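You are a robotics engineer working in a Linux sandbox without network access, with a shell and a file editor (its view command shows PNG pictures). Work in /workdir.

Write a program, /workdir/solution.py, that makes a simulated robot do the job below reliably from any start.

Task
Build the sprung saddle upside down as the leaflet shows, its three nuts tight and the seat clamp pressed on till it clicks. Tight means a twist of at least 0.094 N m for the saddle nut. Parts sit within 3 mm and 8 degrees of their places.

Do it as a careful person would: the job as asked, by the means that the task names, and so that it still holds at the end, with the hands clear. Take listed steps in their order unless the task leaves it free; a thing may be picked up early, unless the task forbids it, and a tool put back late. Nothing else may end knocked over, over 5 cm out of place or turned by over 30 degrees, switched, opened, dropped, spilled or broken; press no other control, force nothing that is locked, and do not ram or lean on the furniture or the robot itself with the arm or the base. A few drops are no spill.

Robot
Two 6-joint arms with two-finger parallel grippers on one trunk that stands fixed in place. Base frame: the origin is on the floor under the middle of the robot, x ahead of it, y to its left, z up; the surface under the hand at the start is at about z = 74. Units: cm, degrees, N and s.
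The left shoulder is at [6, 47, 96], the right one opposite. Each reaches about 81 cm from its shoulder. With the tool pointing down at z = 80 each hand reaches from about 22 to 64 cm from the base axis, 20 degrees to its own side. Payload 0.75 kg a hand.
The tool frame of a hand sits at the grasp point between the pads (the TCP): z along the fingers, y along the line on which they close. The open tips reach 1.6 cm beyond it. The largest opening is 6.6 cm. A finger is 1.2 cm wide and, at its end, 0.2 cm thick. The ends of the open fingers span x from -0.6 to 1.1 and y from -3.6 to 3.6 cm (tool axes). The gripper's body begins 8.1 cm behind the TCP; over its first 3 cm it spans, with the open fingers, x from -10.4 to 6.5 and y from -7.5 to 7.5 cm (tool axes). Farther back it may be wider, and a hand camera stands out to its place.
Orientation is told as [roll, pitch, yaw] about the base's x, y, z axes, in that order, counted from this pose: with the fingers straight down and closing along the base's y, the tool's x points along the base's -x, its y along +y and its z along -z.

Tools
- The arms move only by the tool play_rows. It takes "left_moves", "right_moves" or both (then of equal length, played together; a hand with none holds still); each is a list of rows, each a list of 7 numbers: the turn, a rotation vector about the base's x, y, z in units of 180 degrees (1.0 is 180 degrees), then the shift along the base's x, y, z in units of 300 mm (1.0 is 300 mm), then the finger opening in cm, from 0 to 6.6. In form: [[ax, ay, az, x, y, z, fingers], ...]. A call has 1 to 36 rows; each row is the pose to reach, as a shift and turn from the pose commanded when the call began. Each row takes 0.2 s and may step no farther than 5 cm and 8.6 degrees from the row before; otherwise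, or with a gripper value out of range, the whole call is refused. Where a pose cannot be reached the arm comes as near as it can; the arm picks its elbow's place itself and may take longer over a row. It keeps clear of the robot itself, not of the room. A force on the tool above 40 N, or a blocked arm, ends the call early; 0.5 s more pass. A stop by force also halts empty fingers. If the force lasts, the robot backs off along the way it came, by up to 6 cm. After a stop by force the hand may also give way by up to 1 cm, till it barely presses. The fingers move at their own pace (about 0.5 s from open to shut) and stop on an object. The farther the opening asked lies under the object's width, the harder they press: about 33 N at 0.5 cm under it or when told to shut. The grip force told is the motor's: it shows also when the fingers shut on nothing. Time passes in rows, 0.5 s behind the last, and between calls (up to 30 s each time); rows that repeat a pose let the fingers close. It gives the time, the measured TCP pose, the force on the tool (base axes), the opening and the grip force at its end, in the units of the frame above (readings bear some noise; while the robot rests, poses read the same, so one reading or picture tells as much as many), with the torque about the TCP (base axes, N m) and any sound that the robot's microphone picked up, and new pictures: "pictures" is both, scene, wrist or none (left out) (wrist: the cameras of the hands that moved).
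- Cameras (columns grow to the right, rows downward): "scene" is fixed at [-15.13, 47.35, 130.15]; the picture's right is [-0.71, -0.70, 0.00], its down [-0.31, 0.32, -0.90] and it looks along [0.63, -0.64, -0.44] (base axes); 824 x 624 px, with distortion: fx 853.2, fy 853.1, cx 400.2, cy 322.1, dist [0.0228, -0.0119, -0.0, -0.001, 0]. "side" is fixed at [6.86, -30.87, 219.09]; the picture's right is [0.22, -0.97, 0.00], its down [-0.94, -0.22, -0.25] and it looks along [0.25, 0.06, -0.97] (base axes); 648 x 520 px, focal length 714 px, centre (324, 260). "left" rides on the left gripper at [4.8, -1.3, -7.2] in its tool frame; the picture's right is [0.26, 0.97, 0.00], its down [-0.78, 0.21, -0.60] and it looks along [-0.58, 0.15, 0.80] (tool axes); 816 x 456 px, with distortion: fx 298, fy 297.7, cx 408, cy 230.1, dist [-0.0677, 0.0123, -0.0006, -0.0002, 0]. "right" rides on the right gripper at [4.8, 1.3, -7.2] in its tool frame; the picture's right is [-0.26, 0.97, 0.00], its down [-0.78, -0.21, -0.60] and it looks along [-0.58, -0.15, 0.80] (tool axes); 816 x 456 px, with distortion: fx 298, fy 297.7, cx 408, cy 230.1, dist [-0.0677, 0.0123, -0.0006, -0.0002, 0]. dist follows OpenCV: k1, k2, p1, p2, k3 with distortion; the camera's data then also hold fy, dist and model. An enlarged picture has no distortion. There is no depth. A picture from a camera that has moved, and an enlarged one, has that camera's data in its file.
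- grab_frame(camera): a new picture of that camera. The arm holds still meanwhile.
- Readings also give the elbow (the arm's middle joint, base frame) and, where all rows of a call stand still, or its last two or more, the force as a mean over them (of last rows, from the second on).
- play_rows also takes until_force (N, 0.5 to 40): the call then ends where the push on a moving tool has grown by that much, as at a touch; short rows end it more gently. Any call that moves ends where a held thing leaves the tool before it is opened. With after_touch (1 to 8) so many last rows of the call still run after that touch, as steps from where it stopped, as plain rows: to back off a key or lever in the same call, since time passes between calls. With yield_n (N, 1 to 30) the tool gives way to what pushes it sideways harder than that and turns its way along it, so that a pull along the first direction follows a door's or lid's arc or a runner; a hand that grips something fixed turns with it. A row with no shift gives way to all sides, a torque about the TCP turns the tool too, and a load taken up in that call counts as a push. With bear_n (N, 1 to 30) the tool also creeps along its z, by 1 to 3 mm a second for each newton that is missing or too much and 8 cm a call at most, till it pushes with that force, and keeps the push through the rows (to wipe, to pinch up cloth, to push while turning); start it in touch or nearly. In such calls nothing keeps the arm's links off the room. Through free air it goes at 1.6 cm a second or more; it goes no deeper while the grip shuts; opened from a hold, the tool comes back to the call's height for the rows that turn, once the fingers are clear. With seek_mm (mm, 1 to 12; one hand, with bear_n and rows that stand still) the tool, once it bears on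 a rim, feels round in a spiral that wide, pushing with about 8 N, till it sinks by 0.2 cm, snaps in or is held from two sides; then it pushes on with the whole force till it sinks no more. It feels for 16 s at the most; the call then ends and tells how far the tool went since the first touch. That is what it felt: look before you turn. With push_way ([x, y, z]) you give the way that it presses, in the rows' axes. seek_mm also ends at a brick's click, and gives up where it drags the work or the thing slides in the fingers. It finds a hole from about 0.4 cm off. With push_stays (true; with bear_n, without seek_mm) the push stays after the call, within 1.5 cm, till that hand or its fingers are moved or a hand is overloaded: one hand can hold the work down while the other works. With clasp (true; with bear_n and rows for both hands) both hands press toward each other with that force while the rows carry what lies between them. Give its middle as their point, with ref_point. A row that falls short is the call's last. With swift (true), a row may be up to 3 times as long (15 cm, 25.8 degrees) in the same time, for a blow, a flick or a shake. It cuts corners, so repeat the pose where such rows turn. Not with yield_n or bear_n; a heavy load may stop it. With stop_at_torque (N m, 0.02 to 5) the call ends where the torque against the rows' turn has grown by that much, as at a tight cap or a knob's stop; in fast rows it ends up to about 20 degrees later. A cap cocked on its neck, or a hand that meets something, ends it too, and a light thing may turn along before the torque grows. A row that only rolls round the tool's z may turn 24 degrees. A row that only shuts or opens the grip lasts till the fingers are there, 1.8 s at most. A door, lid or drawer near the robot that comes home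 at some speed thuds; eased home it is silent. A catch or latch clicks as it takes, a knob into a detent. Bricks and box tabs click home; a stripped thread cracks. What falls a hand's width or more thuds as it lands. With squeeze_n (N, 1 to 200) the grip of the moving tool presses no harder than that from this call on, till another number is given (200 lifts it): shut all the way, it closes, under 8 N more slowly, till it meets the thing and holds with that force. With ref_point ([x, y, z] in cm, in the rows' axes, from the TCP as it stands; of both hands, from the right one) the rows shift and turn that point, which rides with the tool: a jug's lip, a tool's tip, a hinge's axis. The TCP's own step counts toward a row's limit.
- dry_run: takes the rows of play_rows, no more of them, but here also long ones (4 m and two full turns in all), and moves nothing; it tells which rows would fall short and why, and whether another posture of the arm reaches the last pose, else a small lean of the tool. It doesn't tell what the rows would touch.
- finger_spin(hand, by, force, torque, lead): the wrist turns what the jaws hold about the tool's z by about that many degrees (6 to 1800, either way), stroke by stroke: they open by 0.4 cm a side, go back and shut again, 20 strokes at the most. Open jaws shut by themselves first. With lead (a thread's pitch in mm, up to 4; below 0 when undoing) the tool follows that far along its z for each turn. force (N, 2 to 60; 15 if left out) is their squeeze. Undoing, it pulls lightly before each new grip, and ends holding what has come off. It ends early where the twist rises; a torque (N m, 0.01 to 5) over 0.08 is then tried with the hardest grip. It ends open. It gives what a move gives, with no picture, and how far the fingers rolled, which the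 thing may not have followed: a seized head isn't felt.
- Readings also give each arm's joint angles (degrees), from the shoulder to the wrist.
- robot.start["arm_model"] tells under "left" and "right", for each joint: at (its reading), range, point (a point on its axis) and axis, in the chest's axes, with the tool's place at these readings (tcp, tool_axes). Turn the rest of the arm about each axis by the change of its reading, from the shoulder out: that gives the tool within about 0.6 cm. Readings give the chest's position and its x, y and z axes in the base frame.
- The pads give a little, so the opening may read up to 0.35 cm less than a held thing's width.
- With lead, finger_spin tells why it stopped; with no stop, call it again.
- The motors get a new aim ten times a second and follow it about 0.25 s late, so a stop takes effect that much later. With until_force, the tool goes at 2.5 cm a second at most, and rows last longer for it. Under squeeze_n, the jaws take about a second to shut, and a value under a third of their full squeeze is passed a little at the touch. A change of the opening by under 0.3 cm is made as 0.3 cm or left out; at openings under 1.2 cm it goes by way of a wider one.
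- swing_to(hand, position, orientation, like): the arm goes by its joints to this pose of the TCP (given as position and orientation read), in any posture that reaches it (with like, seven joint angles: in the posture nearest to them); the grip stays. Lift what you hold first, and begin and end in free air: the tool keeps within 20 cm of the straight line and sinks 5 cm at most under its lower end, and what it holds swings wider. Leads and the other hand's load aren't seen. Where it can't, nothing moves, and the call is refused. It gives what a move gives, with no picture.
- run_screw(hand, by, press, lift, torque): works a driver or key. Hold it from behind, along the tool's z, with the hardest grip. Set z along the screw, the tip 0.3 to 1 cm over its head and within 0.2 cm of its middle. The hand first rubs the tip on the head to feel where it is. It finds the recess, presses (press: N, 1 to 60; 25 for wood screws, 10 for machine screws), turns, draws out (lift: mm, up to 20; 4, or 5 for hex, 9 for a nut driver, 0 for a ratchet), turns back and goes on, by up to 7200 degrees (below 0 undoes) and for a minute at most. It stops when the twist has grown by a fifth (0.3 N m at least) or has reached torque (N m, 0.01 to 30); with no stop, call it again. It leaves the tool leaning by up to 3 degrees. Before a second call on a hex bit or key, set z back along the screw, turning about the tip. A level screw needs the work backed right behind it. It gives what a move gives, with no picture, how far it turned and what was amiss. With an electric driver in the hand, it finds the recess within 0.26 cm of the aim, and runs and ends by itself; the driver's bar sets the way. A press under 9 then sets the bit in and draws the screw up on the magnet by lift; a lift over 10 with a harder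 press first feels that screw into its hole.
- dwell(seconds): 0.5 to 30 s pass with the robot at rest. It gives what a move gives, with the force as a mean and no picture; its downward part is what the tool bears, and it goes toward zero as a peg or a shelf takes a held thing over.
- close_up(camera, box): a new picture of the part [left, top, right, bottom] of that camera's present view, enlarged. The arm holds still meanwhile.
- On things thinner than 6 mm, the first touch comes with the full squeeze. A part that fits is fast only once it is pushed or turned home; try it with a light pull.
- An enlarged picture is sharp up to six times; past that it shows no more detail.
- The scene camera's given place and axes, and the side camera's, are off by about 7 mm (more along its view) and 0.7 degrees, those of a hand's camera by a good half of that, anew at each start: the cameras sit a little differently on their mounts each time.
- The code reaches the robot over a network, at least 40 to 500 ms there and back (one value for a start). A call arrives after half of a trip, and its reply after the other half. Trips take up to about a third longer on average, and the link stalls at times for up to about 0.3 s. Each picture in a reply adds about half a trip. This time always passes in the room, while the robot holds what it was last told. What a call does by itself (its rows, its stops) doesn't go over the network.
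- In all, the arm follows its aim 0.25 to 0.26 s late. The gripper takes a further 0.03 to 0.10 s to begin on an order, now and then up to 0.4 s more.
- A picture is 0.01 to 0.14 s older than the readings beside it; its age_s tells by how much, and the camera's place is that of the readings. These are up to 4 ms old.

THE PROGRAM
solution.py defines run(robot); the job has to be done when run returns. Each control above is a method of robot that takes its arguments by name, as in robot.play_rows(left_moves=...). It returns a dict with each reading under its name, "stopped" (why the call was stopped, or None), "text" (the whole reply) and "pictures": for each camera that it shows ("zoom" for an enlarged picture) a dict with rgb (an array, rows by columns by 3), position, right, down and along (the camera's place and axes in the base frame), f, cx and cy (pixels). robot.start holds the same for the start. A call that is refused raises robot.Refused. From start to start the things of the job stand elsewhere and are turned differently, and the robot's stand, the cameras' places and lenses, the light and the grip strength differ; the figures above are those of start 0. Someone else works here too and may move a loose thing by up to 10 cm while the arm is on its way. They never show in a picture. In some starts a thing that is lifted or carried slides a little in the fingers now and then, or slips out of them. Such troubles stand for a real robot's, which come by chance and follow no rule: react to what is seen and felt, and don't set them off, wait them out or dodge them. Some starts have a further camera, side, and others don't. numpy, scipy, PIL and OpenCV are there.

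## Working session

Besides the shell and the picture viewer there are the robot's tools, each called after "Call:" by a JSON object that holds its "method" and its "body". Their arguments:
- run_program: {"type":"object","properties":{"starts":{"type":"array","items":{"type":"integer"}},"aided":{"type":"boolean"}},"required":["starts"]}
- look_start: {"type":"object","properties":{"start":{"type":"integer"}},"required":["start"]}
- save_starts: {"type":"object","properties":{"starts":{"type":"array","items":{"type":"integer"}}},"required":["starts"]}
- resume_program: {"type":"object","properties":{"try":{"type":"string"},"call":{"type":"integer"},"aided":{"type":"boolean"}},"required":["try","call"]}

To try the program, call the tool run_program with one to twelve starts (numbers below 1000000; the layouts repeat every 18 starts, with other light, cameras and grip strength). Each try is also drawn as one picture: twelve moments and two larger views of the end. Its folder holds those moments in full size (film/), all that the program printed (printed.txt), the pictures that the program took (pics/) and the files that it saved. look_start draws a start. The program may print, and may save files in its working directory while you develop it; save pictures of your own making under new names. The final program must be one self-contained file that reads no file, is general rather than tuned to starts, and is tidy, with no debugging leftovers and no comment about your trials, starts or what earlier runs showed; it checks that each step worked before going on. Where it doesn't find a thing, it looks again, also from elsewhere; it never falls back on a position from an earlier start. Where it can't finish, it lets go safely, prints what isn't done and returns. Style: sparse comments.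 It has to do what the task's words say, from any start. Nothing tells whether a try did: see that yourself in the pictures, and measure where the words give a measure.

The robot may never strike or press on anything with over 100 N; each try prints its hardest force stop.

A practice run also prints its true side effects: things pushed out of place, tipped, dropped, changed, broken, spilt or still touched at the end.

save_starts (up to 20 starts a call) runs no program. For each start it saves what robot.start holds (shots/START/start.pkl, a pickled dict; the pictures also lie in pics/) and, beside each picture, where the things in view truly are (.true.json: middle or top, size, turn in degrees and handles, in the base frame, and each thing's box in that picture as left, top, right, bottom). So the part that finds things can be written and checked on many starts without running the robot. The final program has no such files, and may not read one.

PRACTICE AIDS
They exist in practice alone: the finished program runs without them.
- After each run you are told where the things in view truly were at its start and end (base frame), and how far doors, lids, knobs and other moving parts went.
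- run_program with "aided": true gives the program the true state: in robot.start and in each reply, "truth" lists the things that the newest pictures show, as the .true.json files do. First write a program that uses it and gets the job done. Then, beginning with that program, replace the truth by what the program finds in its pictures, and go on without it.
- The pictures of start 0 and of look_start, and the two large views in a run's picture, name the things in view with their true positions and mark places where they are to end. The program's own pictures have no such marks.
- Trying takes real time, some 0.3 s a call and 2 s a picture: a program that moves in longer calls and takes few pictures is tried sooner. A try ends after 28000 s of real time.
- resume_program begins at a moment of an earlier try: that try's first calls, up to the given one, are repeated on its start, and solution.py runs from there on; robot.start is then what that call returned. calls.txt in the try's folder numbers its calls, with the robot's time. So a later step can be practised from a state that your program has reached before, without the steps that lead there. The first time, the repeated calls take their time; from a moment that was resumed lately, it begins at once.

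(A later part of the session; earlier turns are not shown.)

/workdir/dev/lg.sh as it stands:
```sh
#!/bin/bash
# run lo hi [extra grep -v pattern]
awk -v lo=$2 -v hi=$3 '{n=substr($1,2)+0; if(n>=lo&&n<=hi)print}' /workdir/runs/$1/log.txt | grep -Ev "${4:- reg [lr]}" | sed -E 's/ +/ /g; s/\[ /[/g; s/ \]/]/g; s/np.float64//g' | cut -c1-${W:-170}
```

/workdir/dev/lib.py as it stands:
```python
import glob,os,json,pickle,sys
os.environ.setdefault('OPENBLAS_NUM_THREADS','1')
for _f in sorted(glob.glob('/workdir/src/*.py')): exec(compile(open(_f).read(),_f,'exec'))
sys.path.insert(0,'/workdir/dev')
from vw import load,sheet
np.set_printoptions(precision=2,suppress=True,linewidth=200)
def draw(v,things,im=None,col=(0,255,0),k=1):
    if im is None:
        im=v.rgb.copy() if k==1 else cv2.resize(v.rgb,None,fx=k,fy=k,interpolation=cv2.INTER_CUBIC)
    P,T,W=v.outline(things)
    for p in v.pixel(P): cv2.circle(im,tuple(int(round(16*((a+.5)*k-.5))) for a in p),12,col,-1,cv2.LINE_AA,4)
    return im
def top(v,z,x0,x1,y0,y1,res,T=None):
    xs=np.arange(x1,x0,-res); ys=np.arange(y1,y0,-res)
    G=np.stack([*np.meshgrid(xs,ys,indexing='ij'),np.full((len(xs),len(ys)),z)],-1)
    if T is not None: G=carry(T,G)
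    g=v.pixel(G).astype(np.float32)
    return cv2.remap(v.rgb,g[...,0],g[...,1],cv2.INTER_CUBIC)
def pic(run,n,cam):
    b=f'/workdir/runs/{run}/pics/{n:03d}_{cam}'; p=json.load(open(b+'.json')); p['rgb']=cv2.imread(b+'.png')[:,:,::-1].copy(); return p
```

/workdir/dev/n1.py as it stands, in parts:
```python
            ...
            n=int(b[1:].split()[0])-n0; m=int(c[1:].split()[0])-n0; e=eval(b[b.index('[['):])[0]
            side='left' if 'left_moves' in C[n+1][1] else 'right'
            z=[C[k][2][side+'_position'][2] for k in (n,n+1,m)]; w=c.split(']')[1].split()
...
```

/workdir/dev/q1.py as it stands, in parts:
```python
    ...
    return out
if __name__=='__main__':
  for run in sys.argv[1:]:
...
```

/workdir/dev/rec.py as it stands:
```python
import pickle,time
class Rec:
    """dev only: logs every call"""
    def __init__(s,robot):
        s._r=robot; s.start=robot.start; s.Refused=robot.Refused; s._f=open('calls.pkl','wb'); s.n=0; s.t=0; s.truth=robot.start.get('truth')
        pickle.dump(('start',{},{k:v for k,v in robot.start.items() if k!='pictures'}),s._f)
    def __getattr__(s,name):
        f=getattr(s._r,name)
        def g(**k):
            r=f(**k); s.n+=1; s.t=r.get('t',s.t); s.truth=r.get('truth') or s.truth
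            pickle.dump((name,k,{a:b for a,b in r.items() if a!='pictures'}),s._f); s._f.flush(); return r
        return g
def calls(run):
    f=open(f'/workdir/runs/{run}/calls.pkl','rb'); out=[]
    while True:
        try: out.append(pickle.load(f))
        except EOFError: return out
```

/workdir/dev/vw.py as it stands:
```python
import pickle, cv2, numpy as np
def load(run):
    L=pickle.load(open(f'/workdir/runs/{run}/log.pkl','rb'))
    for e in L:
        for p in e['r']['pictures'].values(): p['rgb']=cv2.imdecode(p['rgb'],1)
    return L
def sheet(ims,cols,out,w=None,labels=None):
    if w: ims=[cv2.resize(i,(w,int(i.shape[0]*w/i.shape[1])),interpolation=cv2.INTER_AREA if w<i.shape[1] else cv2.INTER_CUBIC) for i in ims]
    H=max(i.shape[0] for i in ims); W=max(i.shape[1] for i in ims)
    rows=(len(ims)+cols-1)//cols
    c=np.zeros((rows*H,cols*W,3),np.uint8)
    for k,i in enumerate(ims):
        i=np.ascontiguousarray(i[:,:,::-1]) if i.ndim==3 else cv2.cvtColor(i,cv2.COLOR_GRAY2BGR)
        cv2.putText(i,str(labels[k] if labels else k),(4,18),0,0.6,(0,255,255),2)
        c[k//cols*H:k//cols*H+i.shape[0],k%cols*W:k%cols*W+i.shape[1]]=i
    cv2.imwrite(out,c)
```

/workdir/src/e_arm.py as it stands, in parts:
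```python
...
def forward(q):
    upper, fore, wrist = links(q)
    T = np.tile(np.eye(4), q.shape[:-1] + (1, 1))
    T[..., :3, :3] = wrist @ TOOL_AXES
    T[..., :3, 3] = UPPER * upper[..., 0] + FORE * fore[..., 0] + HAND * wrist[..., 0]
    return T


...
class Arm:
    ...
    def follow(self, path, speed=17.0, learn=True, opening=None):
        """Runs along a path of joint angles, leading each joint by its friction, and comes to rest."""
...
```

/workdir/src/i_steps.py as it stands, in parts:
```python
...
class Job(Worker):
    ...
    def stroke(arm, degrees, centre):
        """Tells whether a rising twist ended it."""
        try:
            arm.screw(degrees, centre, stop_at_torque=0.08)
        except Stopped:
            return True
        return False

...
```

Call:
{"method": "run_program", "body": {"starts": [0,1,3,4,5,7], "aided": true}}

```text
start 0: the program ran to its end; ended at 900 s after 517 calls; force stops 0; side effects: none; picture: runs/021_start0/film.png
truly, at the start (base frame, cm): spring cushion middle [56.8, 17.6, 74.4], turned 20.0 degrees; coil spring middle [37.9, 12.9, 76.5], turned 81.0 degrees; saddle washer middle [41.0, 7.0, 75.8], turned -90.0 degrees; spring cushion middle [46.1, -0.2, 75.3], turned 178.0 degrees; coil spring middle [53.6, -2.2, 77.4], turned -112.0 degrees; saddle washer middle [41.0, 1.5, 75.8], turned -90.0 degrees; nose spacer middle [29.6, 1.1, 76.4], turned 64.0 degrees; rail frame middle [43.1, -55.3, 75.2], turned -15.0 degrees; saddle nut middle [34.0, 7.0, 76.0], turned -90.0 degrees; saddle nut middle [34.0, 1.5, 76.0], turned -90.0 degrees; saddle nut middle [34.0, -4.0, 76.0], turned -90.0 degrees; seat clamp middle [38.4, -37.5, 76.3], turned 100.0 degrees; saddle top middle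 [44.1, -21.0, 80.5], turned -90.0 degrees; saddle board middle [44.5, -22.0, 76.4], turned -90.0 degrees
truly, at the end (base frame, cm): spring cushion middle [54.3, -16.7, 78.9], turned -56.0 degrees; coil spring middle [54.3, -16.7, 81.8], turned 76.0 degrees; saddle washer middle [54.4, -16.7, 84.9], turned -120.0 degrees; spring cushion middle [51.3, -27.8, 78.9], turned 149.0 degrees; coil spring middle [51.3, -27.8, 81.8], turned -127.0 degrees; saddle washer middle [51.3, -27.9, 84.9], turned -96.0 degrees; nose spacer middle [37.4, -18.1, 80.0], turned 50.0 degrees; rail frame middle [45.1, -20.2, 83.2], turned -105.0 degrees; saddle nut middle [33.9, 6.9, 76.0], turned -90.0 degrees; saddle nut middle [33.9, 1.4, 76.0], turned -90.0 degrees; saddle nut middle [54.3, -16.7, 85.3], turned -145.0 degrees; seat clamp middle [38.4, -37.7, 76.4], turned 100.0 degrees; saddle board middle [44.5, -22.0, 76.4], turned -90.0 degrees; saddle top middle [45.5, -20.3, 80.5], turned -105.0 degrees
[455 790s] >> the fingers missed the nut
[474 824s] >> the fingers missed the nut
[493 856s] >> the fingers missed the nut
[512 890s] >> the fingers missed the nut
[512 890s] >> gave up (the fingers missed the nut); not done: nut on the left stud, nut on the right stud, nut on the nose stud, seat clamp
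[513 892s] >> the right arm stopped in row 7 (right hand): the held thing left the tool; the commanded pose is now the measured one

start 1: the program ran to its end; ended at 343 s after 242 calls; force stops 0; side effects: sad spring0 is still touched; picture: runs/021_start1/film.png
truly, at the start (base frame, cm): spring cushion middle [27.0, 22.2, 74.4], turned -61.0 degrees; coil spring middle [60.2, 12.3, 75.7], turned 89.0 degrees; saddle washer middle [36.0, 12.0, 75.8], turned -90.0 degrees; spring cushion middle [36.6, -0.3, 75.3], turned -68.0 degrees; coil spring middle [46.6, 0.6, 77.4], turned 21.0 degrees; saddle washer middle [36.0, 6.5, 75.8], turned -90.0 degrees; nose spacer middle [37.5, -28.9, 76.4], turned 139.0 degrees; rail frame middle [39.5, -46.4, 75.3], turned 128.0 degrees; saddle nut middle [29.0, 12.0, 76.0], turned -90.0 degrees; saddle nut middle [29.0, 6.5, 76.0], turned -90.0 degrees; saddle nut middle [29.0, 1.0, 76.0], turned -90.0 degrees; seat clamp middle [29.5, -29.5, 76.6], turned -90.0 degrees; saddle top middle [39.1, -16.0, 80.5], turned -90.0 degrees; saddle board middle [39.5, -17.0, 76.4], turned -90.0 degrees; saddle leaflet middle [68.8, -13.9, 87.3], turned -92.0 degrees
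truly, at the end (base frame, cm): spring cushion middle [46.7, -10.4, 78.9], turned 102.0 degrees; coil spring middle [27.5, -4.8, 79.1], turned -31.0 degrees; saddle washer middle [36.0, 12.0, 75.8], turned -90.0 degrees; spring cushion middle [46.5, -22.0, 78.9], turned -84.0 degrees; coil spring middle [46.5, -22.0, 81.8], turned 6.0 degrees; saddle washer middle [36.0, 6.5, 75.8], turned -90.0 degrees; nose spacer middle [37.5, -28.9, 76.4], turned 139.0 degrees; rail frame middle [39.5, -46.4, 75.3], turned 128.0 degrees; saddle nut middle [29.0, 12.0, 76.0], turned -90.0 degrees; saddle nut middle [29.0, 6.5, 76.0], turned -90.0 degrees; saddle nut middle [29.0, 1.0, 76.0], turned -90.0 degrees; seat clamp middle [29.5, -29.5, 76.6], turned -90.0 degrees; saddle board middle [39.5, -17.0, 76.4], turned -90.0 degrees; saddle top middle [39.1, -16.1, 80.5], turned -91.0 degrees; saddle leaflet middle [68.8, -13.9, 87.3], turned -92.0 degrees
it cannot be seen how the spring sits in the fingers
[212 316s] >> it cannot be seen how the spring sits in the fingers
[216 319s] >> it cannot be seen how the spring sits in the fingers
[220 322s] >> it cannot be seen how the spring sits in the fingers
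[226 328s] >> it cannot be seen how the spring sits in the fingers
[226 328s] >> gave up (it cannot be seen how the spring sits in the fingers); not done: spring on the left stud, spacer on the nose stud, rail frame, washer on the right stud, washer on the left stud, nut on the left stud, nut on the right stud, nut on the nose stud, seat clamp
[230 330s] >> it cannot be seen how the spring sits in the fingers
[236 337s] >> it cannot be seen how the spring sits in the fingers
[242 343s] >> it cannot be seen how the spring sits in the fingers
[242 343s] >> the hand could not be cleared (it cannot be seen how the spring sits in the fingers)

start 3: the program ran to its end; ended at 615 s after 448 calls; force stops 0; side effects: none; picture: runs/021_start3/film.png
truly, at the start (base frame, cm): spring cushion middle [39.7, 32.3, 74.4], turned 131.0 degrees; coil spring middle [55.3, 33.3, 76.5], turned -68.0 degrees; saddle washer middle [41.0, 22.0, 75.8], turned -90.0 degrees; spring cushion middle [50.4, 11.5, 75.3], turned 103.0 degrees; coil spring middle [56.1, 8.9, 77.4], turned 86.0 degrees; saddle washer middle [41.0, 16.5, 75.8], turned -90.0 degrees; nose spacer middle [27.5, 19.1, 75.0], turned -90.0 degrees; rail frame middle [41.2, -35.9, 75.4], turned -118.0 degrees; saddle nut middle [34.0, 22.0, 76.0], turned -90.0 degrees; saddle nut middle [34.0, 16.5, 76.0], turned -90.0 degrees; saddle nut middle [34.0, 11.0, 76.0], turned -90.0 degrees; seat clamp middle [32.1, -20.6, 76.3], turned 29.0 degrees; saddle top middle [44.1, -6.0, 80.5], turned -90.0 degrees; saddle board middle [44.5, -7.0, 76.4], turned -90.0 degrees; saddle leaflet middle [74.3, 0.4, 87.3], turned -98.0 degrees
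truly, at the end (base frame, cm): spring cushion middle [52.0, -11.5, 78.9], turned -112.0 degrees; coil spring middle [52.1, -11.5, 81.8], turned -112.0 degrees; saddle washer middle [32.5, 3.0, 75.0], turned -145.0 degrees; spring cushion middle [51.6, 0.1, 78.9], turned 121.0 degrees; coil spring middle [51.6, 0.1, 81.8], turned 87.0 degrees; saddle washer middle [36.6, 1.0, 75.0], turned -120.0 degrees; nose spacer middle [35.9, -6.3, 80.0], turned -90.0 degrees; rail frame middle [43.8, -6.0, 83.2], turned -88.0 degrees; saddle nut middle [34.0, 22.0, 76.0], turned -90.0 degrees; saddle nut middle [34.0, 16.5, 76.0], turned -90.0 degrees; saddle nut middle [34.0, 11.0, 76.0], turned -90.0 degrees; seat clamp middle [32.3, -20.5, 76.4], turned 29.0 degrees
[96 153s] >> the right arm cannot reach
[114 179s] >> the cushion did not go on
[414 570s] >> there is no way to bring a washer
[417 574s] >> there is no way to bring a washer
[420 578s] >> there is no way to bring a washer
[423 582s] >> there is no way to bring a washer
[426 586s] >> there is no way to bring a washer
[429 589s] >> there is no way to bring a washer
[432 592s] >> there is no way to bring a washer
[435 596s] >> there is no way to bring a washer
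[438 599s] >> there is no way to bring a washer
[441 603s] >> there is no way to bring a washer
[444 606s] >> there is no way to bring a washer
[447 610s] >> there is no way to bring a washer
[447 610s] >> gave up (there is no way to bring a washer); not done: washer on the right stud, washer on the left stud, nut on the left stud, nut on the right stud, nut on the nose stud, seat clamp

start 4: the program ran to its end; ended at 1482 s after 844 calls; force stops 0; side effects: none; picture: runs/021_start4/film.png
truly, at the start (base frame, cm): spring cushion middle [52.5, 14.2, 75.3], turned 118.0 degrees; coil spring middle [32.0, 23.9, 76.5], turned -108.0 degrees; saddle washer middle [36.0, 12.0, 75.8], turned -90.0 degrees; spring cushion middle [40.4, -1.8, 75.3], turned -21.0 degrees; coil spring middle [50.7, 5.2, 77.4], turned 113.0 degrees; saddle washer middle [36.0, 6.5, 75.8], turned -90.0 degrees; nose spacer middle [22.6, 6.4, 75.0], turned 93.0 degrees; rail frame middle [39.4, -49.5, 75.3], turned -93.0 degrees; saddle nut middle [29.0, 12.0, 76.0], turned -90.0 degrees; saddle nut middle [29.0, 6.5, 76.0], turned -90.0 degrees; saddle nut middle [29.0, 1.0, 76.0], turned -90.0 degrees; seat clamp middle [29.8, -34.9, 76.3], turned -144.0 degrees; saddle top middle [39.1, -16.0, 80.5], turned -90.0 degrees; saddle board middle [39.5, -17.0, 76.4], turned -90.0 degrees; saddle leaflet middle [69.2, -11.3, 87.3], turned -95.0 degrees
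truly, at the end (base frame, cm): spring cushion middle [46.9, -10.2, 78.9], turned 153.0 degrees; coil spring middle [46.9, -10.2, 81.8], turned 40.0 degrees; saddle washer middle [46.9, -10.2, 84.9], turned -135.0 degrees; spring cushion middle [47.1, -21.8, 78.9], turned -34.0 degrees; coil spring middle [47.1, -21.8, 81.8], turned 39.0 degrees; saddle washer middle [47.1, -21.7, 84.9], turned -146.0 degrees; nose spacer middle [31.0, -16.3, 80.0], turned -48.0 degrees; rail frame middle [39.0, -16.2, 83.2], turned -89.0 degrees; saddle nut middle [31.0, -16.3, 82.3], turned 171.0 degrees; saddle nut middle [47.1, -21.8, 85.3], turned -140.0 degrees; saddle nut middle [46.9, -10.2, 85.3], turned -110.0 degrees; seat clamp middle [30.2, -35.5, 76.4], turned -143.0 degrees
ghtened with 0.16 N m
[639 1094s] >> nut on the right stud: tightened with 0.16 N m
[681 1157s] >> the nut did not go on
[796 1400s] >> nut on the nose stud: tightened with 0.16 N m
[802 1410s] >> the seat clamp is not where it was
[813 1432s] >> there is no way to bring a seat clamp
[816 1441s] >> there is no way to bring a seat clamp
[819 1445s] >> there is no way to bring a seat clamp
[822 1449s] >> there is no way to bring a seat clamp
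[825 1453s] >> there is no way to bring a seat clamp
[828 1457s] >> there is no way to bring a seat clamp
[831 1461s] >> there is no way to bring a seat clamp
[834 1465s] >> there is no way to bring a seat clamp
[837 1469s] >> there is no way to bring a seat clamp
[840 1473s] >> there is no way to bring a seat clamp
[843 1477s] >> there is no way to bring a seat clamp
[843 1477s] >> gave up (there is no way to bring a seat clamp); not done: seat clamp

start 5: the program ran to its end; ended at 1584 s after 942 calls; force stops 0; side effects: none; picture: runs/021_start5/film.png
truly, at the start (base frame, cm): spring cushion middle [45.5, 14.3, 74.4], turned 61.0 degrees; coil spring middle [58.4, 15.5, 75.7], turned 1.0 degrees; saddle washer middle [41.0, 7.0, 75.8], turned -90.0 degrees; spring cushion middle [43.7, -7.4, 75.3], turned 169.0 degrees; coil spring middle [55.2, -6.5, 77.4], turned -71.0 degrees; saddle washer middle [41.0, 1.5, 75.8], turned -90.0 degrees; nose spacer middle [28.0, -4.4, 75.0], turned -88.0 degrees; rail frame middle [45.0, -56.3, 74.9], turned -11.0 degrees; saddle nut middle [34.0, 7.0, 76.0], turned -90.0 degrees; saddle nut middle [34.0, 1.5, 76.0], turned -90.0 degrees; saddle nut middle [34.0, -4.0, 76.0], turned -90.0 degrees; seat clamp middle [30.6, -37.6, 76.4], turned -134.0 degrees; saddle top middle [44.1, -21.0, 80.5], turned -90.0 degrees; saddle board middle [44.5, -22.0, 76.4], turned -90.0 degrees; saddle leaflet middle [74.3, -13.2, 87.3], turned -85.0 degrees
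truly, at the end (base frame, cm): spring cushion middle [51.9, -15.7, 78.9], turned 30.0 degrees; coil spring middle [51.9, -15.7, 81.8], turned -72.0 degrees; saddle washer middle [51.9, -15.7, 84.9], turned -121.0 degrees; spring cushion middle [51.8, -27.3, 78.9], turned 157.0 degrees; coil spring middle [51.8, -27.3, 81.8], turned -71.0 degrees; saddle washer middle [51.8, -27.3, 84.9], turned -111.0 degrees; nose spacer middle [35.8, -21.3, 80.0], turned -118.0 degrees; rail frame middle [43.9, -21.4, 83.2], turned -91.0 degrees; saddle nut middle [35.9, -21.3, 82.3], turned 134.0 degrees; saddle nut middle [51.8, -27.2, 85.3], turned -130.0 degrees; saddle nut middle [51.9, -15.6, 85.3], turned -119.0 degrees; seat clamp middle [44.5, -21.4, 85.7], turned -91.0 degrees; saddle board middle [44.5, -22.1, 76.4], turned -90.0 degrees; saddle top middle [44.3, -21.4, 80.5], turned -90.0 degrees
[387 565s] >> the nut is not where it was
[519 823s] >> nut on the left stud: tightened with 0.15 N m
[620 1017s] >> the fingers missed the nut
[682 1122s] >> nut on the right stud: tightened with 0.17 N m
[717 1178s] >> the nut did not go on
[825 1408s] >> nut on the nose stud: tightened with 0.15 N m
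[869 1467s] >> the right arm stopped in row 7 (right hand): the held thing left the tool; the commanded pose is now the measured one
[894 1503s] >> the right arm stopped in row 5 (right hand): the held thing left the tool; the commanded pose is now the measured one

start 7: the program ran to its end; ended at 1122 s after 798 calls; force stops 0; side effects: none; picture: runs/021_start7/film.png
truly, at the start (base frame, cm): spring cushion middle [58.4, 25.2, 74.4], turned -173.0 degrees; coil spring middle [42.2, 22.9, 76.5], turned 77.0 degrees; saddle washer middle [41.0, 17.0, 75.8], turned -90.0 degrees; spring cushion middle [44.7, 6.3, 75.3], turned 95.0 degrees; coil spring middle [54.4, 9.9, 77.4], turned 61.0 degrees; saddle washer middle [41.0, 11.5, 75.8], turned -90.0 degrees; nose spacer middle [41.9, -23.7, 76.4], turned -104.0 degrees; rail frame middle [46.7, -44.0, 74.9], turned -8.0 degrees; saddle nut middle [34.0, 17.0, 76.0], turned -90.0 degrees; saddle nut middle [34.0, 11.5, 76.0], turned -90.0 degrees; saddle nut middle [34.0, 6.0, 76.0], turned -90.0 degrees; seat clamp middle [32.6, -30.8, 76.3], turned -69.0 degrees; saddle top middle [44.1, -11.0, 80.5], turned -90.0 degrees; saddle board middle [44.5, -12.0, 76.4], turned -90.0 degrees
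truly, at the end (base frame, cm): spring cushion middle [51.2, -5.2, 78.9], turned 123.0 degrees; coil spring middle [51.3, -16.8, 81.8], turned -11.0 degrees; saddle washer middle [51.2, -5.2, 84.9], turned 135.0 degrees; spring cushion middle [51.3, -16.8, 78.9], turned 96.0 degrees; coil spring middle [51.1, -5.2, 81.8], turned 14.0 degrees; saddle washer middle [51.3, -16.8, 84.9], turned -133.0 degrees; nose spacer middle [35.2, -11.2, 80.0], turned -148.0 degrees; rail frame middle [43.2, -11.1, 83.2], turned -89.0 degrees; saddle nut middle [34.0, 17.0, 76.0], turned -90.0 degrees; saddle nut middle [34.0, 11.5, 76.0], turned -90.0 degrees; saddle nut middle [51.2, -5.2, 85.3], turned -60.0 degrees; seat clamp middle [32.6, -31.0, 76.4], turned -69.0 degrees
/workdir/src/f_site.py:278: RuntimeWarning: Mean of empty slice.
  scored.append((score + 0.3 * chart.busy[chart.under(part)].mean() - doubt, part))
  ret = ret.dtype.type(ret / rcount)
[100 172s] >> the cushion is not where it was
[137 228s] >> the cushion did not go on
[186 286s] >> the left arm cannot reach
[226 333s] >> the left arm cannot reach
[650 891s] >> the nut is not seen on its stud
[672 924s] >> the fingers missed the nut
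[717 991s] >> the right hand does not get to its place
[797 1118s] >> the fingers missed the nut
[797 1118s] >> gave up (the fingers missed the nut); not done: nut on the left stud, nut on the right stud, nut on the nose stud, seat clamp
```

```bash
cd /workdir; dev/lg.sh 021_start0 380 520 | head -120
```

```text
[382 638s] stroke 300 twist 0.043 open 1.25
[387 645s] nut 0.71 behind 0.2 nut [6.77 6.82 85.89] yaw -115 tilt 0.0 err [0.07 0.02 0.19] yaw 95.0 tilt 0
[388 648s] settled 1 [[0.2, 0.1, 0.6]]
[391 660s] stroke 300 twist 0.012 open 1.25
[396 667s] nut 0.7 behind 0.6 nut [6.8 6.8 85.78] yaw 5 tilt 0.0 err [0.1 0. 0.18] yaw 155.0 tilt 0
[397 670s] settled 1 [[0.3, -0.1, -0.4]]
[400 683s] stroke 301 twist 0.041 open 1.26
[405 690s] nut 0.72 behind -0.1 nut [6.76 6.82 85.61] yaw 65 tilt 0.0 err [0.06 0.02 0.11] yaw -145.0 tilt 0
[406 693s] settled 1 [[0.1, 0.0, -0.8]]
[409 706s] stroke 300 twist 0.057 open 1.26
[414 713s] nut 0.72 behind 0.2 nut [6.75 6.81 85.49] yaw 125 tilt 0.0 err [0.05 0.01 0.09] yaw -85.0 tilt 0
[415 716s] settled 1 [[-0.3, 0.7, -0.2]]
[418 730s] stroke 301 twist 0.061 open 1.26
[423 737s] nut 0.76 behind 0.7 nut [6.78 6.81 85.39] yaw -175 tilt 0.0 err [0.08 0.01 0.09] yaw -25.0 tilt 0
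[424 740s] settled 1 [[0.4, -0.5, -0.8]]
[426 748s] stroke 301 stopped twist -0.08 open 1.26
[431 753s] nut 0.24 behind 0.4 nut [6.8 6.81 85.35] yaw 98 tilt 0.0 err [0. 0.01 0.05] yaw -112.0 tilt 0
[433 758s] settled 2 [[0.2, 0.5, -0.3]]
[445 777s] >> [0. 0.13 0.14 0.1 0.11 0.12 0.11 0.15 0.12 0.16 0.17 0.16]
[445 777s] trial 0.167 open 1.22
[450 782s] nut 0.22 behind 1.7 nut [6.83 6.8 85.33] yaw 78 tilt 0.0 err [0.03 -0. 0.03] yaw -132.0 tilt 0
[454 789s] settled 4 [[-0.4, -0.5, -3.5]]
[455 790s] >> the fingers missed the nut
[455 790s] recover
[461 802s] nut 0.23 behind 0.1 nut [6.84 6.81 85.37] yaw 79 tilt 0.0 err [0.04 0.01 0.07] yaw -132.0 tilt 0
[462 805s] settled 1 [[-0.5, -0.5, -0.7]]
[464 808s] stroke 314 stopped twist 0.01 open 1.27
[469 814s] nut 0.19 behind 1.4 nut [6.84 6.8 85.36] yaw 78 tilt 0.0 err [0.04 0. 0.06] yaw -132.0 tilt 0
[473 822s] settled 4 [[-0.1, 0.2, -3.4]]
[474 824s] >> the fingers missed the nut
[474 824s] recover
[480 835s] nut 0.72 behind 0.2 nut [6.88 6.76 85.37] yaw 78 tilt 0.0 err [0.08 0.06 0.07] yaw -132.0 tilt 0
[481 838s] settled 1 [[-0.3, -0.2, -0.4]]
[483 841s] stroke 314 stopped twist 0.008 open 1.27
[488 847s] nut 0.18 behind 1.6 nut [6.85 6.76 85.37] yaw 78 tilt 0.0 err [0.05 0.06 0.07] yaw -132.0 tilt 0
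[492 855s] settled 4 [[0.0, -0.0, -3.5]]
[493 856s] >> the fingers missed the nut
[493 856s] recover
[499 868s] nut 0.15 behind -0.0 nut [6.9 6.76 85.37] yaw 78 tilt 0.0 err [-0. 0.06 0.07] yaw -132.0 tilt 0
[500 871s] settled 1 [[0.2, -0.9, -0.8]]
[502 874s] stroke 314 stopped twist 0.021 open 1.27
[507 880s] nut 0.18 behind 1.7 nut [6.86 6.75 85.37] yaw 78 tilt 0.0 err [-0.04 0.05 0.07] yaw -132.0 tilt 0
[511 888s] settled 4 [[0.3, -0.2, -3.4]]
[512 890s] >> the fingers missed the nut
[512 890s] >> gave up (the fingers missed the nut); not done: nut on the left stud, nut on the right stud, nut on the nose stud, seat clamp
[513 892s] >> the right arm stopped in row 7 (right hand): the held thing left the tool; the commanded pose is now the measured one
[513 892s] recover
[517 900s] END cpu 37
```

```bash
cd /workdir; cat dev/c2.py; python - <<'E'
import sys; sys.path.insert(0,'dev')
from lib import *
from rec import calls
C=calls('021_start0')
for i in list(range(445,462))+list(range(507,518)):
    n,k,r=C[i]
    rows=k.get('right_moves')
    print(i,n,len(rows) if rows else '',{a:b for a,b in k.items() if 'moves' not in a},r.get('right_position'),r.get('right_joint angles'),r.get('right_opening'),r.get('right_ft_force'),r.get('stopped'),r.get('heard'))
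    if rows: print('      ',np.array(rows[-1])*[180,180,180,300,300,300,1])
f=open('runs/021_start0/follow.pkl','rb')
while 1:
    try: n,side,q0,path,trim,q,who=pickle.load(f)
    except EOFError: break
    if 446<=n<=456 or n>506: print(n,who,'q0',q0/DEG,'goal',path[-1]/DEG,'err',(q-path[-1])/DEG,'trim',(trim/DEG).round(2).tolist())
E
```

```text
from lib import *
from rec import calls
run,lo,hi,side=sys.argv[1],int(sys.argv[2]),int(sys.argv[3]),sys.argv[4]; names=sys.argv[5:]
C=calls(run); n0=int(open(f'/workdir/runs/{run}/log.txt').readline()[1:].split()[0])-1 if 'CHECKPOINT' in open(f'/workdir/runs/{run}/log.txt').readline() else 0
for i in range(lo,hi+1):
    name,kw,r=C[i-n0]; rows=kw.get(side+'_moves'); T=r.get('truth') or []
    if name not in('play_rows','swing_to'): continue
    p=np.array(r[side+'_position']); out=''
    for n in names:
        c=[t for t in T if n in t['name']]
        if c: t=min(c,key=lambda t:norm(np.array(t['centre'])-p)); out+=f" {n[:3]}{t['centre']}{t['yaw']:.0f}"
    print(i,len(rows) if rows else '',p,'F',np.array(r[side+'_ft_force']).round().astype(int),'Mz',r[side+'_wrist_torque'][2],'q6',r[side+'_joint angles'][6],'o',r[side+'_opening'],(r.get('stopped') or '')[:40],r.get('heard') or '',out)
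445 play_rows 4 {} [51.76, -15.44, 86.75] [35.2, 49.5, 0.0, 48.8, -1.6, 84.0, 17.6] 1.22 [6.9, 4.6, 3.9] None None
       [ 0.03 -0.07 -2.    0.    0.    0.    0.  ]
446 play_rows 2 {} [51.81, -15.47, 86.76] [35.2, 49.5, 0.0, 48.6, -1.7, 84.1, 17.4] 2.32 [-5.3, -3.6, -0.7] None None
       [0.  0.  0.  0.  0.  0.  2.3]
447 play_rows 5 {} [51.72, -15.43, 87.43] [35.1, 49.0, 0.0, 48.2, -1.3, 84.9, 17.2] 2.32 [0.8, 2.9, 0.5] None None
       [ 0.35 -0.12  1.26  1.07 -1.33  8.75  2.3 ]
448 play_rows 1 {} [51.69, -15.47, 87.19] [35.1, 49.0, 0.0, 48.8, -1.3, 84.4, 17.6] 2.32 [6.7, 4.3, 0.5] None None
       [ 0.01 -0.02 -0.76  0.    0.    0.    2.3 ]
449 grab_frame  {'camera': 'right'} None None None None None None
450 close_up  {'camera': 'right', 'box': [306, 127, 517, 245]} None None None None None None
451 play_rows 4 {} [51.67, -15.59, 86.55] [35.1, 49.6, 0.0, 48.9, -1.7, 84.3, 16.1] 2.32 [1.2, -0.6, 0.6] None None
       [-0.43  0.2   1.8  -0.16  0.03 -8.44  2.3 ]
452 play_rows 4 {} [51.76, -15.57, 86.53] [35.1, 49.7, 0.0, 48.7, -1.8, 84.2, 16.1] 2.32 [5.7, 4.4, 0.2] None None
       [-0.04 -0.01 -0.05 -0.    0.04  0.16  2.3 ]
453 play_rows 4 {} [51.68, -15.49, 86.47] [35.2, 49.7, 0.0, 48.8, -1.6, 84.1, 16.1] 2.32 [3.0, 2.8, 0.0] None None
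       [-0.02 -0.02 -0.04 -0.01  0.1   0.17  2.3 ]
454 play_rows 4 {} [51.73, -15.54, 86.46] [35.2, 49.6, 0.0, 49.0, -2.0, 83.9, 16.5] 2.32 [6.2, 4.3, 2.7] None None
       [-0.02 -0.01 -0.05 -0.02  0.03 -0.05  2.3 ]
455 play_rows 2 {'squeeze_n': 200} [51.67, -15.44, 86.49] [35.2, 49.6, 0.0, 49.0, -1.7, 83.9, 16.5] 1.86 [4.4, 2.6, -1.0] None None
       [0. 0. 0. 0. 0. 0. 0.]
456 play_rows 2 {} [51.68, -15.4, 86.46] [35.2, 49.6, 0.0, 49.0, -1.6, 83.9, 16.5] 2.86 [-4.5, -3.9, -0.5] None None
       [0.   0.   0.   0.   0.   0.   2.86]
457 play_rows 6 {} [51.56, -15.46, 88.56] [35.1, 48.2, 0.0, 47.5, -1.0, 86.5, 15.8] 2.86 [-5.8, -4.1, -2.0] None None
       [ 0.54  0.23  0.1  -1.76  0.46 17.97  2.86]
458 swing_to  {'hand': 'right', 'position': [51.84665020780907, -15.260427302968186, 90.40405774641451], 'orientation': [-1.0367390827641798, -0.09374381254506838, 19.32209513999509]} [51.57, -15.47, 88.6] [35.0, 48.2, 0.0, 47.5, -1.0, 86.6, 15.7] 2.86 [-0.9, -0.5, -0.6] None None
459 play_rows 28 {} [51.09, -15.64, 89.01] [35.6, 46.2, 0.0, 50.5, -2.3, 85.2, -163.2] 2.26 [6.8, 4.7, 1.8] None None
       [ -2.34   4.38 179.47  -4.7   -2.49   2.18   2.3 ]
460 grab_frame  {'camera': 'right'} None None None None None None
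461 close_up  {'camera': 'right', 'box': [319, 109, 502, 211]} None None None None None None
507 close_up  {'camera': 'right', 'box': [313, 152, 525, 270]} None None None None None None
508 play_rows 5 {} [51.71, -15.65, 86.49] [35.2, 48.8, 0.0, 50.4, -2.0, 82.8, 16.8] 2.26 [-3.7, -2.0, -0.4] None None
       [-0.04  0.3   1.25  6.94  1.46 -8.01  2.3 ]
509 play_rows 4 {} [51.72, -15.63, 86.5] [35.2, 49.0, 0.0, 50.1, -1.9, 83.0, 16.5] 2.26 [4.6, 3.5, 0.4] None None
       [-0.03  0.06  0.03 -0.06  0.03 -0.36  2.3 ]
510 play_rows 4 {} [51.72, -15.6, 86.45] [35.1, 49.2, 0.0, 49.8, -1.9, 83.2, 16.5] 2.26 [3.9, 2.8, 0.4] None None
       [-0.05  0.06 -0.02 -0.03 -0.05 -0.34  2.3 ]
511 play_rows 4 {} [51.81, -15.56, 86.47] [35.2, 49.2, 0.0, 49.8, -2.0, 82.9, 16.7] 2.26 [1.2, -0.6, -0.7] None None
       [-0.04  0.06 -0.01 -0.08  0.02 -0.34  2.3 ]
512 play_rows 2 {'squeeze_n': 200} [51.77, -15.52, 86.48] [35.2, 49.2, 0.0, 49.8, -1.9, 83.0, 16.7] 1.86 [-0.9, -0.6, 0.0] None None
       [0. 0. 0. 0. 0. 0. 0.]
513 play_rows 18 {} [49.86, -28.47, 97.05] [23.3, 25.3, 0.0, 71.6, -1.0, 84.2, 10.5] 0.0 [1.8, 0.1, 1.0] stopped in row 7 (right hand): the held thing left the tool; the commanded pose is now the measured one None
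       [   2.18   -0.5   -18.75 -240.25 -327.08  178.04    0.  ]
514 play_rows 2 {} [49.84, -28.47, 97.07] [23.3, 25.3, 0.0, 71.5, -1.0, 84.3, 10.5] 1.0 [-4.4, -2.0, -1.9] None None
       [0. 0. 0. 0. 0. 0. 1.]
515 play_rows 4 {} [49.87, -28.44, 97.36] [23.4, 25.3, 0.0, 71.0, -1.1, 84.9, 10.5] 1.0 [1.4, 1.0, 1.2] None None
       [ 0.01 -0.03 -0.03 -0.32 -0.21  3.6   1.  ]
516 swing_to  {'hand': 'right', 'position': [49.97391342663511, -28.397086905711923, 98.72103575001692], 'orientation': [-0.9782321374825593, -0.8522236816197851, 13.002368118287336]} [49.83, -28.46, 97.37] [23.4, 25.3, 0.0, 70.9, -1.1, 85.1, 10.5] 1.0 [-4.4, -2.0, -3.4] None None
517 play_rows 13 {} [28.02, -48.02, 105.98] [-2.6, -26.4, 0.0, 115.6, 0.0, 90.7, -2.8] 1.0 [1.8, 0.6, 0.7] None None
       [   0.93    0.14  -12.99 -219.06 -196.06   76.53    1.  ]
447 glide q0 [35.14 49.49 48.63 -1.72 84.12 17.42] goal [35.14 49.13 47.58 -1.72 85.53 17.43] err [-0.06 -0.12  0.66  0.42 -0.59 -0.18] trim [[0.04, 0.04, -0.21, -0.27, 0.04, 0.03], [-0.06, -0.15, -0.06, 0.05, 0.23, 0.18]]
451 glide q0 [35.04 48.73 49.33 -1.42 84.2  17.62] goal [35.24 49.73 48.09 -1.97 84.78 16.54] err [-0.12 -0.15  0.81  0.26 -0.5  -0.43] trim [[0.04, 0.04, -0.21, -0.27, 0.04, 0.03], [-0.06, -0.15, -0.06, 0.05, 0.23, 0.18]]
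452 glide q0 [35.12 49.57 48.9  -1.72 84.28 16.11] goal [35.24 49.73 48.09 -1.97 84.78 16.54] err [-0.12 -0.05  0.63  0.18 -0.59 -0.43] trim [[0.04, 0.04, -0.36, -0.35, 0.04, 0.16], [-0.02, -0.11, -0.06, 0.05, 0.38, 0.18]]
453 glide q0 [35.11 49.68 48.73 -1.79 84.18 16.11] goal [35.24 49.73 48.09 -1.97 84.78 16.54] err [-0.09 -0.04  0.73  0.39 -0.65 -0.43] trim [[0.04, 0.04, -0.45, -0.4, 0.04, 0.16], [0.01, -0.09, -0.06, 0.05, 0.45, 0.3]]
454 glide q0 [35.15 49.69 48.82 -1.58 84.12 16.11] goal [35.24 49.73 48.09 -1.97 84.78 16.54] err [-0.01 -0.13  0.93 -0.02 -0.88 -0.01] trim [[0.04, 0.04, -0.45, -0.45, 0.04, 0.16], [0.04, -0.08, -0.06, 0.05, 0.45, 0.43]]
508 glide q0 [35.43 47.05 53.26 -2.15 82.09 18.2 ] goal [35.18 49.74 48.07 -1.96 84.81 16.61] err [-0.02 -0.91  2.34 -0.07 -2.04  0.21] trim [[0.02, 0.0, 0.0, 0.0, -0.06, 0.05], [0.0, -0.05, 0.04, 0.01, 0.0, 0.0]]
509 glide q0 [35.15 48.83 50.42 -2.02 82.77 16.82] goal [35.18 49.74 48.07 -1.96 84.8  16.61] err [-0.05 -0.77  2.05  0.03 -1.8  -0.11] trim [[0.03, 0.0, -0.15, 0.0, -0.06, -0.01], [0.0, 0.1, 0.04, 0.03, 0.15, 0.0]]
510 glide q0 [35.13 48.97 50.12 -1.93 83.   16.5 ] goal [35.18 49.74 48.07 -1.96 84.8  16.61] err [-0.04 -0.57  1.76  0.08 -1.6  -0.06] trim [[0.03, 0.0, -0.3, 0.0, -0.06, 0.02], [0.0, 0.25, 0.04, 0.02, 0.3, 0.0]]
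511 glide q0 [35.14 49.17 49.84 -1.88 83.2  16.54] goal [35.18 49.74 48.07 -1.96 84.8  16.61] err [-0.01 -0.59  1.77 -0.07 -1.86  0.12] trim [[0.03, 0.0, -0.45, 0.0, -0.06, 0.02], [0.01, 0.4, 0.04, 0.02, 0.45, 0.02]]
515 glide q0 [23.31 25.25 71.54 -1.   84.34 10.52] goal [23.31 25.18 71.08 -1.   84.87 10.53] err [ 0.07  0.08 -0.11 -0.11  0.03 -0.03] trim [[0.0, 0.0, 0.0, 0.0, 0.0, 0.0], [0.0, 0.0, 0.0, 0.0, 0.0, 0.0]]
517 park q0 [23.37 25.28 70.92 -1.1  85.08 10.54] goal [ -2.63 -26.38 115.5    0.    90.88  -2.61] err [-0.01 -0.07  0.09 -0.05 -0.19 -0.15] trim [[0.0, 0.0, 0.0, 0.0, 0.0, 0.0], [0.0, 0.0, 0.0, 0.0, 0.0, 0.0]]
```

View /workdir/runs/021_start0/film.png

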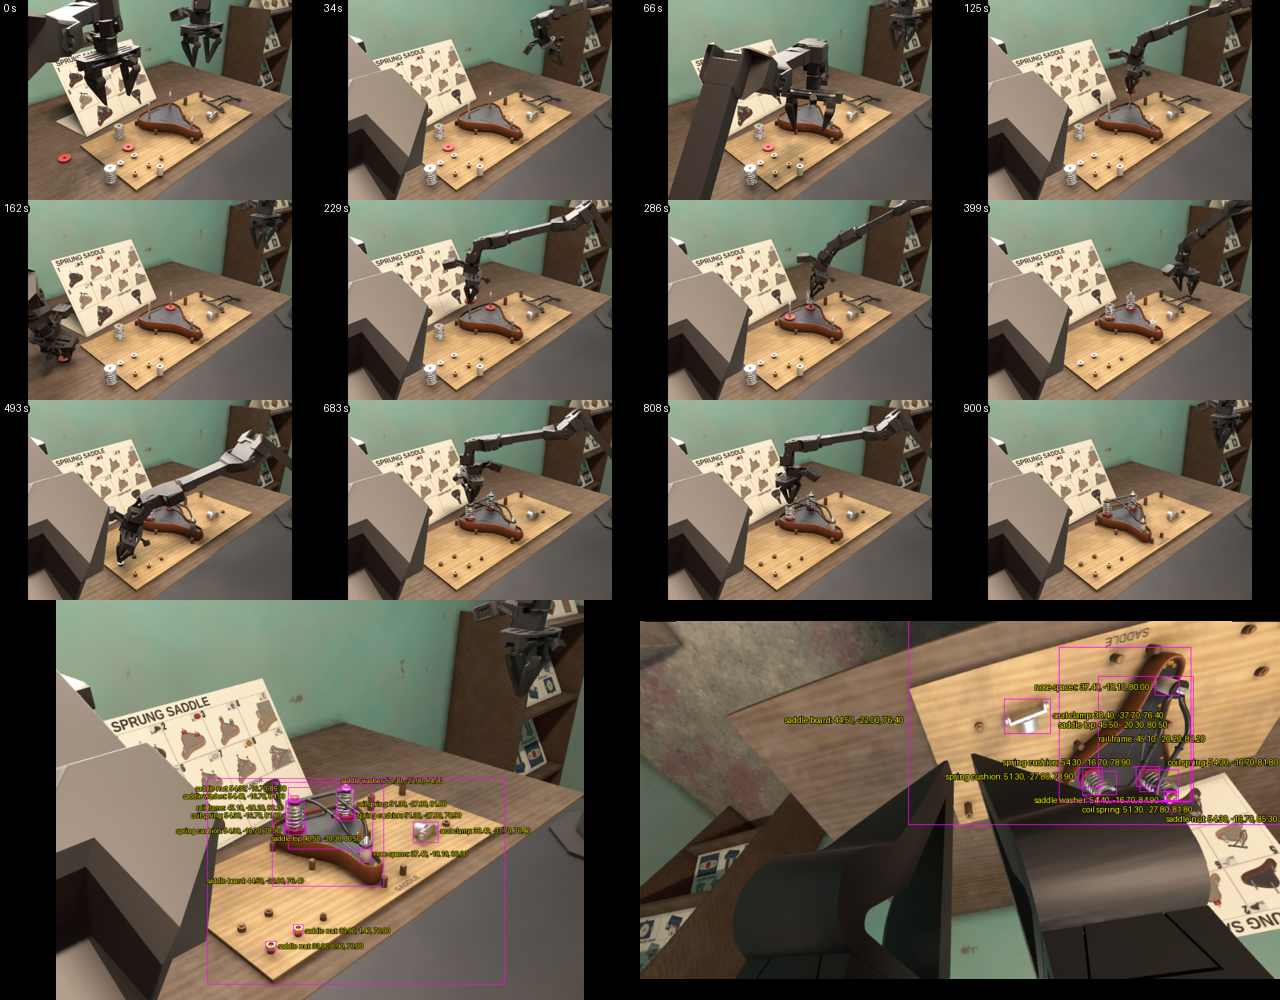

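```bash
cd /workdir; cat > dev/s1.py <<'E'
from lib import *
from rec import calls
def follows(run):
    f=open(f'/workdir/runs/{run}/follow.pkl','rb'); out=[]
    while 1:
        try: out.append(pickle.load(f))
        except EOFError: return out
if __name__=='__main__':
  for run in sys.argv[1:]:
    C=calls(run); F=follows(run)
    for i,(n,k,r) in enumerate(C):
        if r.get('stopped') and 'stop_at_torque' in k:
            side='left' if 'left_moves' in k else 'right'; J=side+'_joint angles'
            prev=[c for c in C[:i] if J in c[2]][-1][2]
            print(run,i,r['stopped'][:150]); print('    dq',np.subtract(r[J],prev[J]),'dp',np.subtract(r[side+'_position'],prev[side+'_position']))
            for n_,side_,q0,path,trim,q,who in [f for f in F if f[0]<i][-1:]+[f for f in F if f[0]>i][:2]: print('      ',n_,who,'err',(q-path[-1])/DEG, ((forward(q)-forward(path[-1]))[:3,3]*10).round(1))
E
cd dev; python s1.py 021_start0 021_start4 | cut -c1-220 | head -70; grep -n "rebase" /tmp/src_v2/*.py
```

```text
021_start0 426 stopped in row 13 (right hand): the torque grew by the amount asked; the commanded pose is now the measured one
    dq [ 0.   0.   0.   0.1  0.3 -1.3 87.4] dp [ 0.26  0.36 -0.02]
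       424 glide err [-0.03  0.24 -0.29 -0.11  0.23 -0.1 ] [ 0.4 -0.4 -0.7]
       428 glide err [-0.02  0.01  0.37  0.01 -0.08 -0.34] [-1.  -0.9 -2. ]
       432 glide err [-0.17  0.07  0.42  0.5  -0.43 -0.55] [-0.4 -0.2 -2.9]
021_start0 464 stopped in row 2 (right hand): the torque grew by the amount asked; the commanded pose is now the measured one
    dq [ 0.   0.   0.  -0.1  0.   0.1  1.5] dp [-0.02  0.    0.02]
       462 glide err [ 0.03  0.13 -0.1  -0.13  0.24  0.07] [-0.4 -0.4 -0.7]
       466 glide err [ 0.    0.36 -0.26 -0.13  0.06 -0.02] [ 0.5 -0.1 -2.1]
       470 glide err [-0.02 -0.65  1.86 -0.04 -1.72 -0.04] [-0.5 -0.8 -3.3]
021_start0 483 stopped in row 2 (right hand): the torque grew by the amount asked; the commanded pose is now the measured one
    dq [ 0.   0.   0.   0.   0.  -0.1  1.7] dp [0.03 0.02 0.  ]
       481 glide err [ 0.02  0.02  0.05 -0.03  0.02  0.13] [-0.3 -0.1 -0.4]
       485 glide err [ 0.01  0.17  0.41 -0.1  -0.19 -0.02] [-0.9 -1.  -3.7]
       489 glide err [-0.   -1.19  2.71 -0.03 -2.32 -0.28] [-1.2 -1.  -2.5]
021_start0 502 stopped in row 2 (right hand): the torque grew by the amount asked; the commanded pose is now the measured one
    dq [ 0.1  0.   0.  -0.1  0.1  0.1  1.7] dp [-0.03  0.    0.02]
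       500 glide err [-0.07  0.17 -0.15 -0.02  0.19 -0.18] [ 0.2 -0.8 -0.8]
       504 glide err [-0.02  0.12  0.24 -0.1  -0.07 -0.09] [-0.5 -1.  -2.3]
       508 glide err [-0.02 -0.91  2.34 -0.07 -2.04  0.21] [-0.9 -1.2 -3.2]
021_start4 428 stopped in row 21 (right hand): the torque grew by the amount asked; the commanded pose is now the measured one
    dq [  0.    0.    0.    0.1  -0.5  -1.8 142.6] dp [0.6  0.31 0.01]
       426 glide err [ 0.11  0.1  -0.02 -0.03  0.08  0.  ] [-0.9  0.4 -0.9]
       430 glide err [-0.    0.45 -0.26  0.02  0.21 -0.31] [-0.2 -0.1 -3. ]
       434 glide err [ 0.    0.03 -0.05 -0.1   0.33 -0.36] [-0.5 -0.9 -0. ]
021_start4 572 stopped in row 7 (right hand): the torque grew by the amount asked; the commanded pose is now the measured one
    dq [ 0.  -0.2  0.   0.3  0.2 -0.9 40.8] dp [0.1  0.17 0.  ]
       570 glide err [-0.02 -0.01  0.36  0.07 -0.84 -0.1 ] [ 0.8  0.4 -1.6]
       574 glide err [-0.    0.47 -0.07 -0.02 -0.03 -0.23] [-0.1 -0.2 -3.6]
       578 glide err [-0.24 -0.02  0.64  0.74 -0.7  -1.07] [-1.  -0.4 -2.7]
021_start4 602 stopped in row 5 (right hand): the torque grew by the amount asked; the commanded pose is now the measured one
    dq [ 0.   0.   0.   0.1  0.5 -0.5 30. ] dp [ 0.08  0.15 -0.04]
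       600 glide err [ 0.16  0.01  0.03 -0.53 -0.04 -0.03] [ 0.1 -0.3 -0.3]
       604 glide err [-0.    0.31 -0.12  0.    0.16 -0.22] [-0.3 -0.2 -2. ]
       608 glide err [-0.25 -0.14  0.79  0.64 -0.87 -0.8 ] [-0.8 -0.7 -2.5]
021_start4 775 stopped in row 34 (right hand): the torque grew by the amount asked; the commanded pose is now the measured one
    dq [  0.    0.    0.    0.   -2.1  -0.7 241.6] dp [ 0.61 -0.12  0.05]
       773 glide err [ 0.01  0.04 -0.25 -0.17  0.35  0.1 ] [0.5 0.1 0.7]
       777 glide err [-0.01  0.24  0.18  0.02 -0.27 -0.55] [-0.4 -0.6 -2.4]
       781 glide err [ 0.13 -0.23  0.1  -0.57 -0.23  0.15] [0.8 0.  1.1]
/tmp/src_v2/e_arm.py:161:    def rebase(self):
/tmp/src_v2/h_job.py:94:            arm.rebase()
/tmp/src_v2/h_job.py:286:        arm.rebase()
```

```bash
cd /workdir; dev/lg.sh 021_start1 140 215 | head -70; cat dev/sh.py; python dev/sh.py 021_start1 150 200 3
```

```text
[142 232s] settled 3 [[0.2, 0.5, -0.9]]
[144 232s] grip 0.69 open 3.48 at [0.56 -0.02 1.31] spring [7.34 -4.79 89.11] yaw -15 tilt 0.2 err [0.04 0.01 0.01] yaw 6.0 tilt 1
[148 238s] settled 4 [[0.2, -0.1, -1.4]]
[149 242s] wriggled 0.1 [-2.7 -1.5 -4.5]
[151 242s] grip 0.71 open 3.48 at [0.55 -0.02 1.31] spring [7.12 -4.92 87.75] yaw -14 tilt 0.6 err [0.02 -0.02 -0.05] yaw 6.0 tilt 1
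[152 245s] lowered to 4.3 [0.14 4.06] [0.1, -0.6, -1.9]
[153 247s] lowered to 1.8 [0.14 1.59] [-2.0, -2.0, -2.5]
[154 249s] lowered to 0.25 [0.14 0.03] [0.1, -0.7, -0.8]
[158 252s] seat 0.7 spring [7.05 -5.02 81.78] yaw -1 tilt 0.3 err [0.05 -0.02 -0.02] yaw 6.0 tilt 0 saddle [-0.1 -0.07] -0.94
[158 252s] >> done: spring on the right stud
[159 254s] CHECKPOINT 3 spring on the left stud cpu 26
[162 258s] pick left spring [20.71 29.36 75.85] yaw -1 tilt 89.2 err [0.01 0.06 0.15] yaw 89.0 tilt 90 lean 46 q [-42. 53. 76. 67. 30. -99.]
[165 263s] sight 0.59 spring [20.85 29.39 75.75] yaw -1 tilt 89.8 err [0.15 0.09 0.05] yaw 89.0 tilt 90
[166 265s] settled 1 [[-1.6, -1.0, -0.9]]
[171 273s] settled 5 [[0.2, 0.4, -0.2]]
[176 277s] grip None open 3.45 at [-1.29 0. 2.91] spring [20.76 29.39 78.54] yaw -1 tilt 89.5 err [0.16 -0.01 0.14] yaw 88.0 tilt 90
[176 277s] >> it cannot be seen how the spring sits in the fingers
[176 277s] recover
[180 282s] grip None open 3.45 at [-1.29 0. 2.91] spring [20.69 29.41 83.23] yaw -1 tilt 89.1 err [-0.01 0.01 0.13] yaw 89.0 tilt 90
[180 282s] >> it cannot be seen how the spring sits in the fingers
[180 282s] recover
[184 285s] grip None open 3.45 at [-1.29 0. 2.91] spring [20.72 29.41 83.39] yaw -1 tilt 89.5 err [0.02 0.01 0.09] yaw 90.0 tilt 90
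[184 285s] >> it cannot be seen how the spring sits in the fingers
[184 285s] recover
[186 288s] set_down left None
[190 296s] grip None open 3.45 at [-1.29 0. 2.91] spring [-11.92 12.04 79.2] yaw -121 tilt 89.4 err [0.08 0.04 0.1] yaw -31.0 tilt 90
[190 296s] >> it cannot be seen how the spring sits in the fingers
[190 296s] recover
[194 300s] grip None open 3.45 at [-1.29 0. 2.91] spring [-12. 12.03 83.15] yaw -121 tilt 89.4 err [-0. 0.03 0.05] yaw -32.0 tilt 90
[194 300s] >> it cannot be seen how the spring sits in the fingers
[194 300s] recover
[198 303s] grip None open 3.45 at [-1.29 0. 2.91] spring [-12.01 12.04 83.2] yaw -121 tilt 89.6 err [-0.01 -0.06 0.1] yaw -33.0 tilt 90
[198 303s] >> it cannot be seen how the spring sits in the fingers
[198 303s] recover
[202 306s] grip None open 3.45 at [-1.29 0. 2.91] spring [-12.01 12.11 83.32] yaw -121 tilt 89.9 err [-0.01 0.01 0.02] yaw -35.0 tilt 91
[202 306s] >> it cannot be seen how the spring sits in the fingers
[202 306s] recover
[204 310s] set_down left None
[208 312s] grip None open 3.45 at [-1.29 0. 2.91] spring [-12.06 12.12 79.21] yaw -121 tilt 89.4 err [0.04 0.02 0.11] yaw -31.0 tilt 90
[208 312s] >> it cannot be seen how the spring sits in the fingers
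[208 312s] recover
[212 316s] grip None open 3.45 at [-1.29 0. 2.91] spring [-12.07 12.14 83.15] yaw -121 tilt 89.5 err [-0.07 -0.06 0.05] yaw -32.0 tilt 90
[212 316s] >> it cannot be seen how the spring sits in the fingers
[212 316s] recover
import sys,glob,cv2
from vw import sheet
run=sys.argv[1]; lo,hi=int(sys.argv[2]),int(sys.argv[3]); cols=int(sys.argv[4]) if len(sys.argv)>4 else 3; pat=sys.argv[5] if len(sys.argv)>5 else ''
F=[f for f in sorted(glob.glob(f'/workdir/runs/{run}/dbg/*{pat}*.jpg')) if lo<=int(f.split('/')[-1][:4])<=hi]
sheet([cv2.imread(f)[:,:,::-1].copy() for f in F],cols,'/tmp/a.png',w=min(816,1600//cols),labels=[f.split('/')[-1][:4] for f in F])
```

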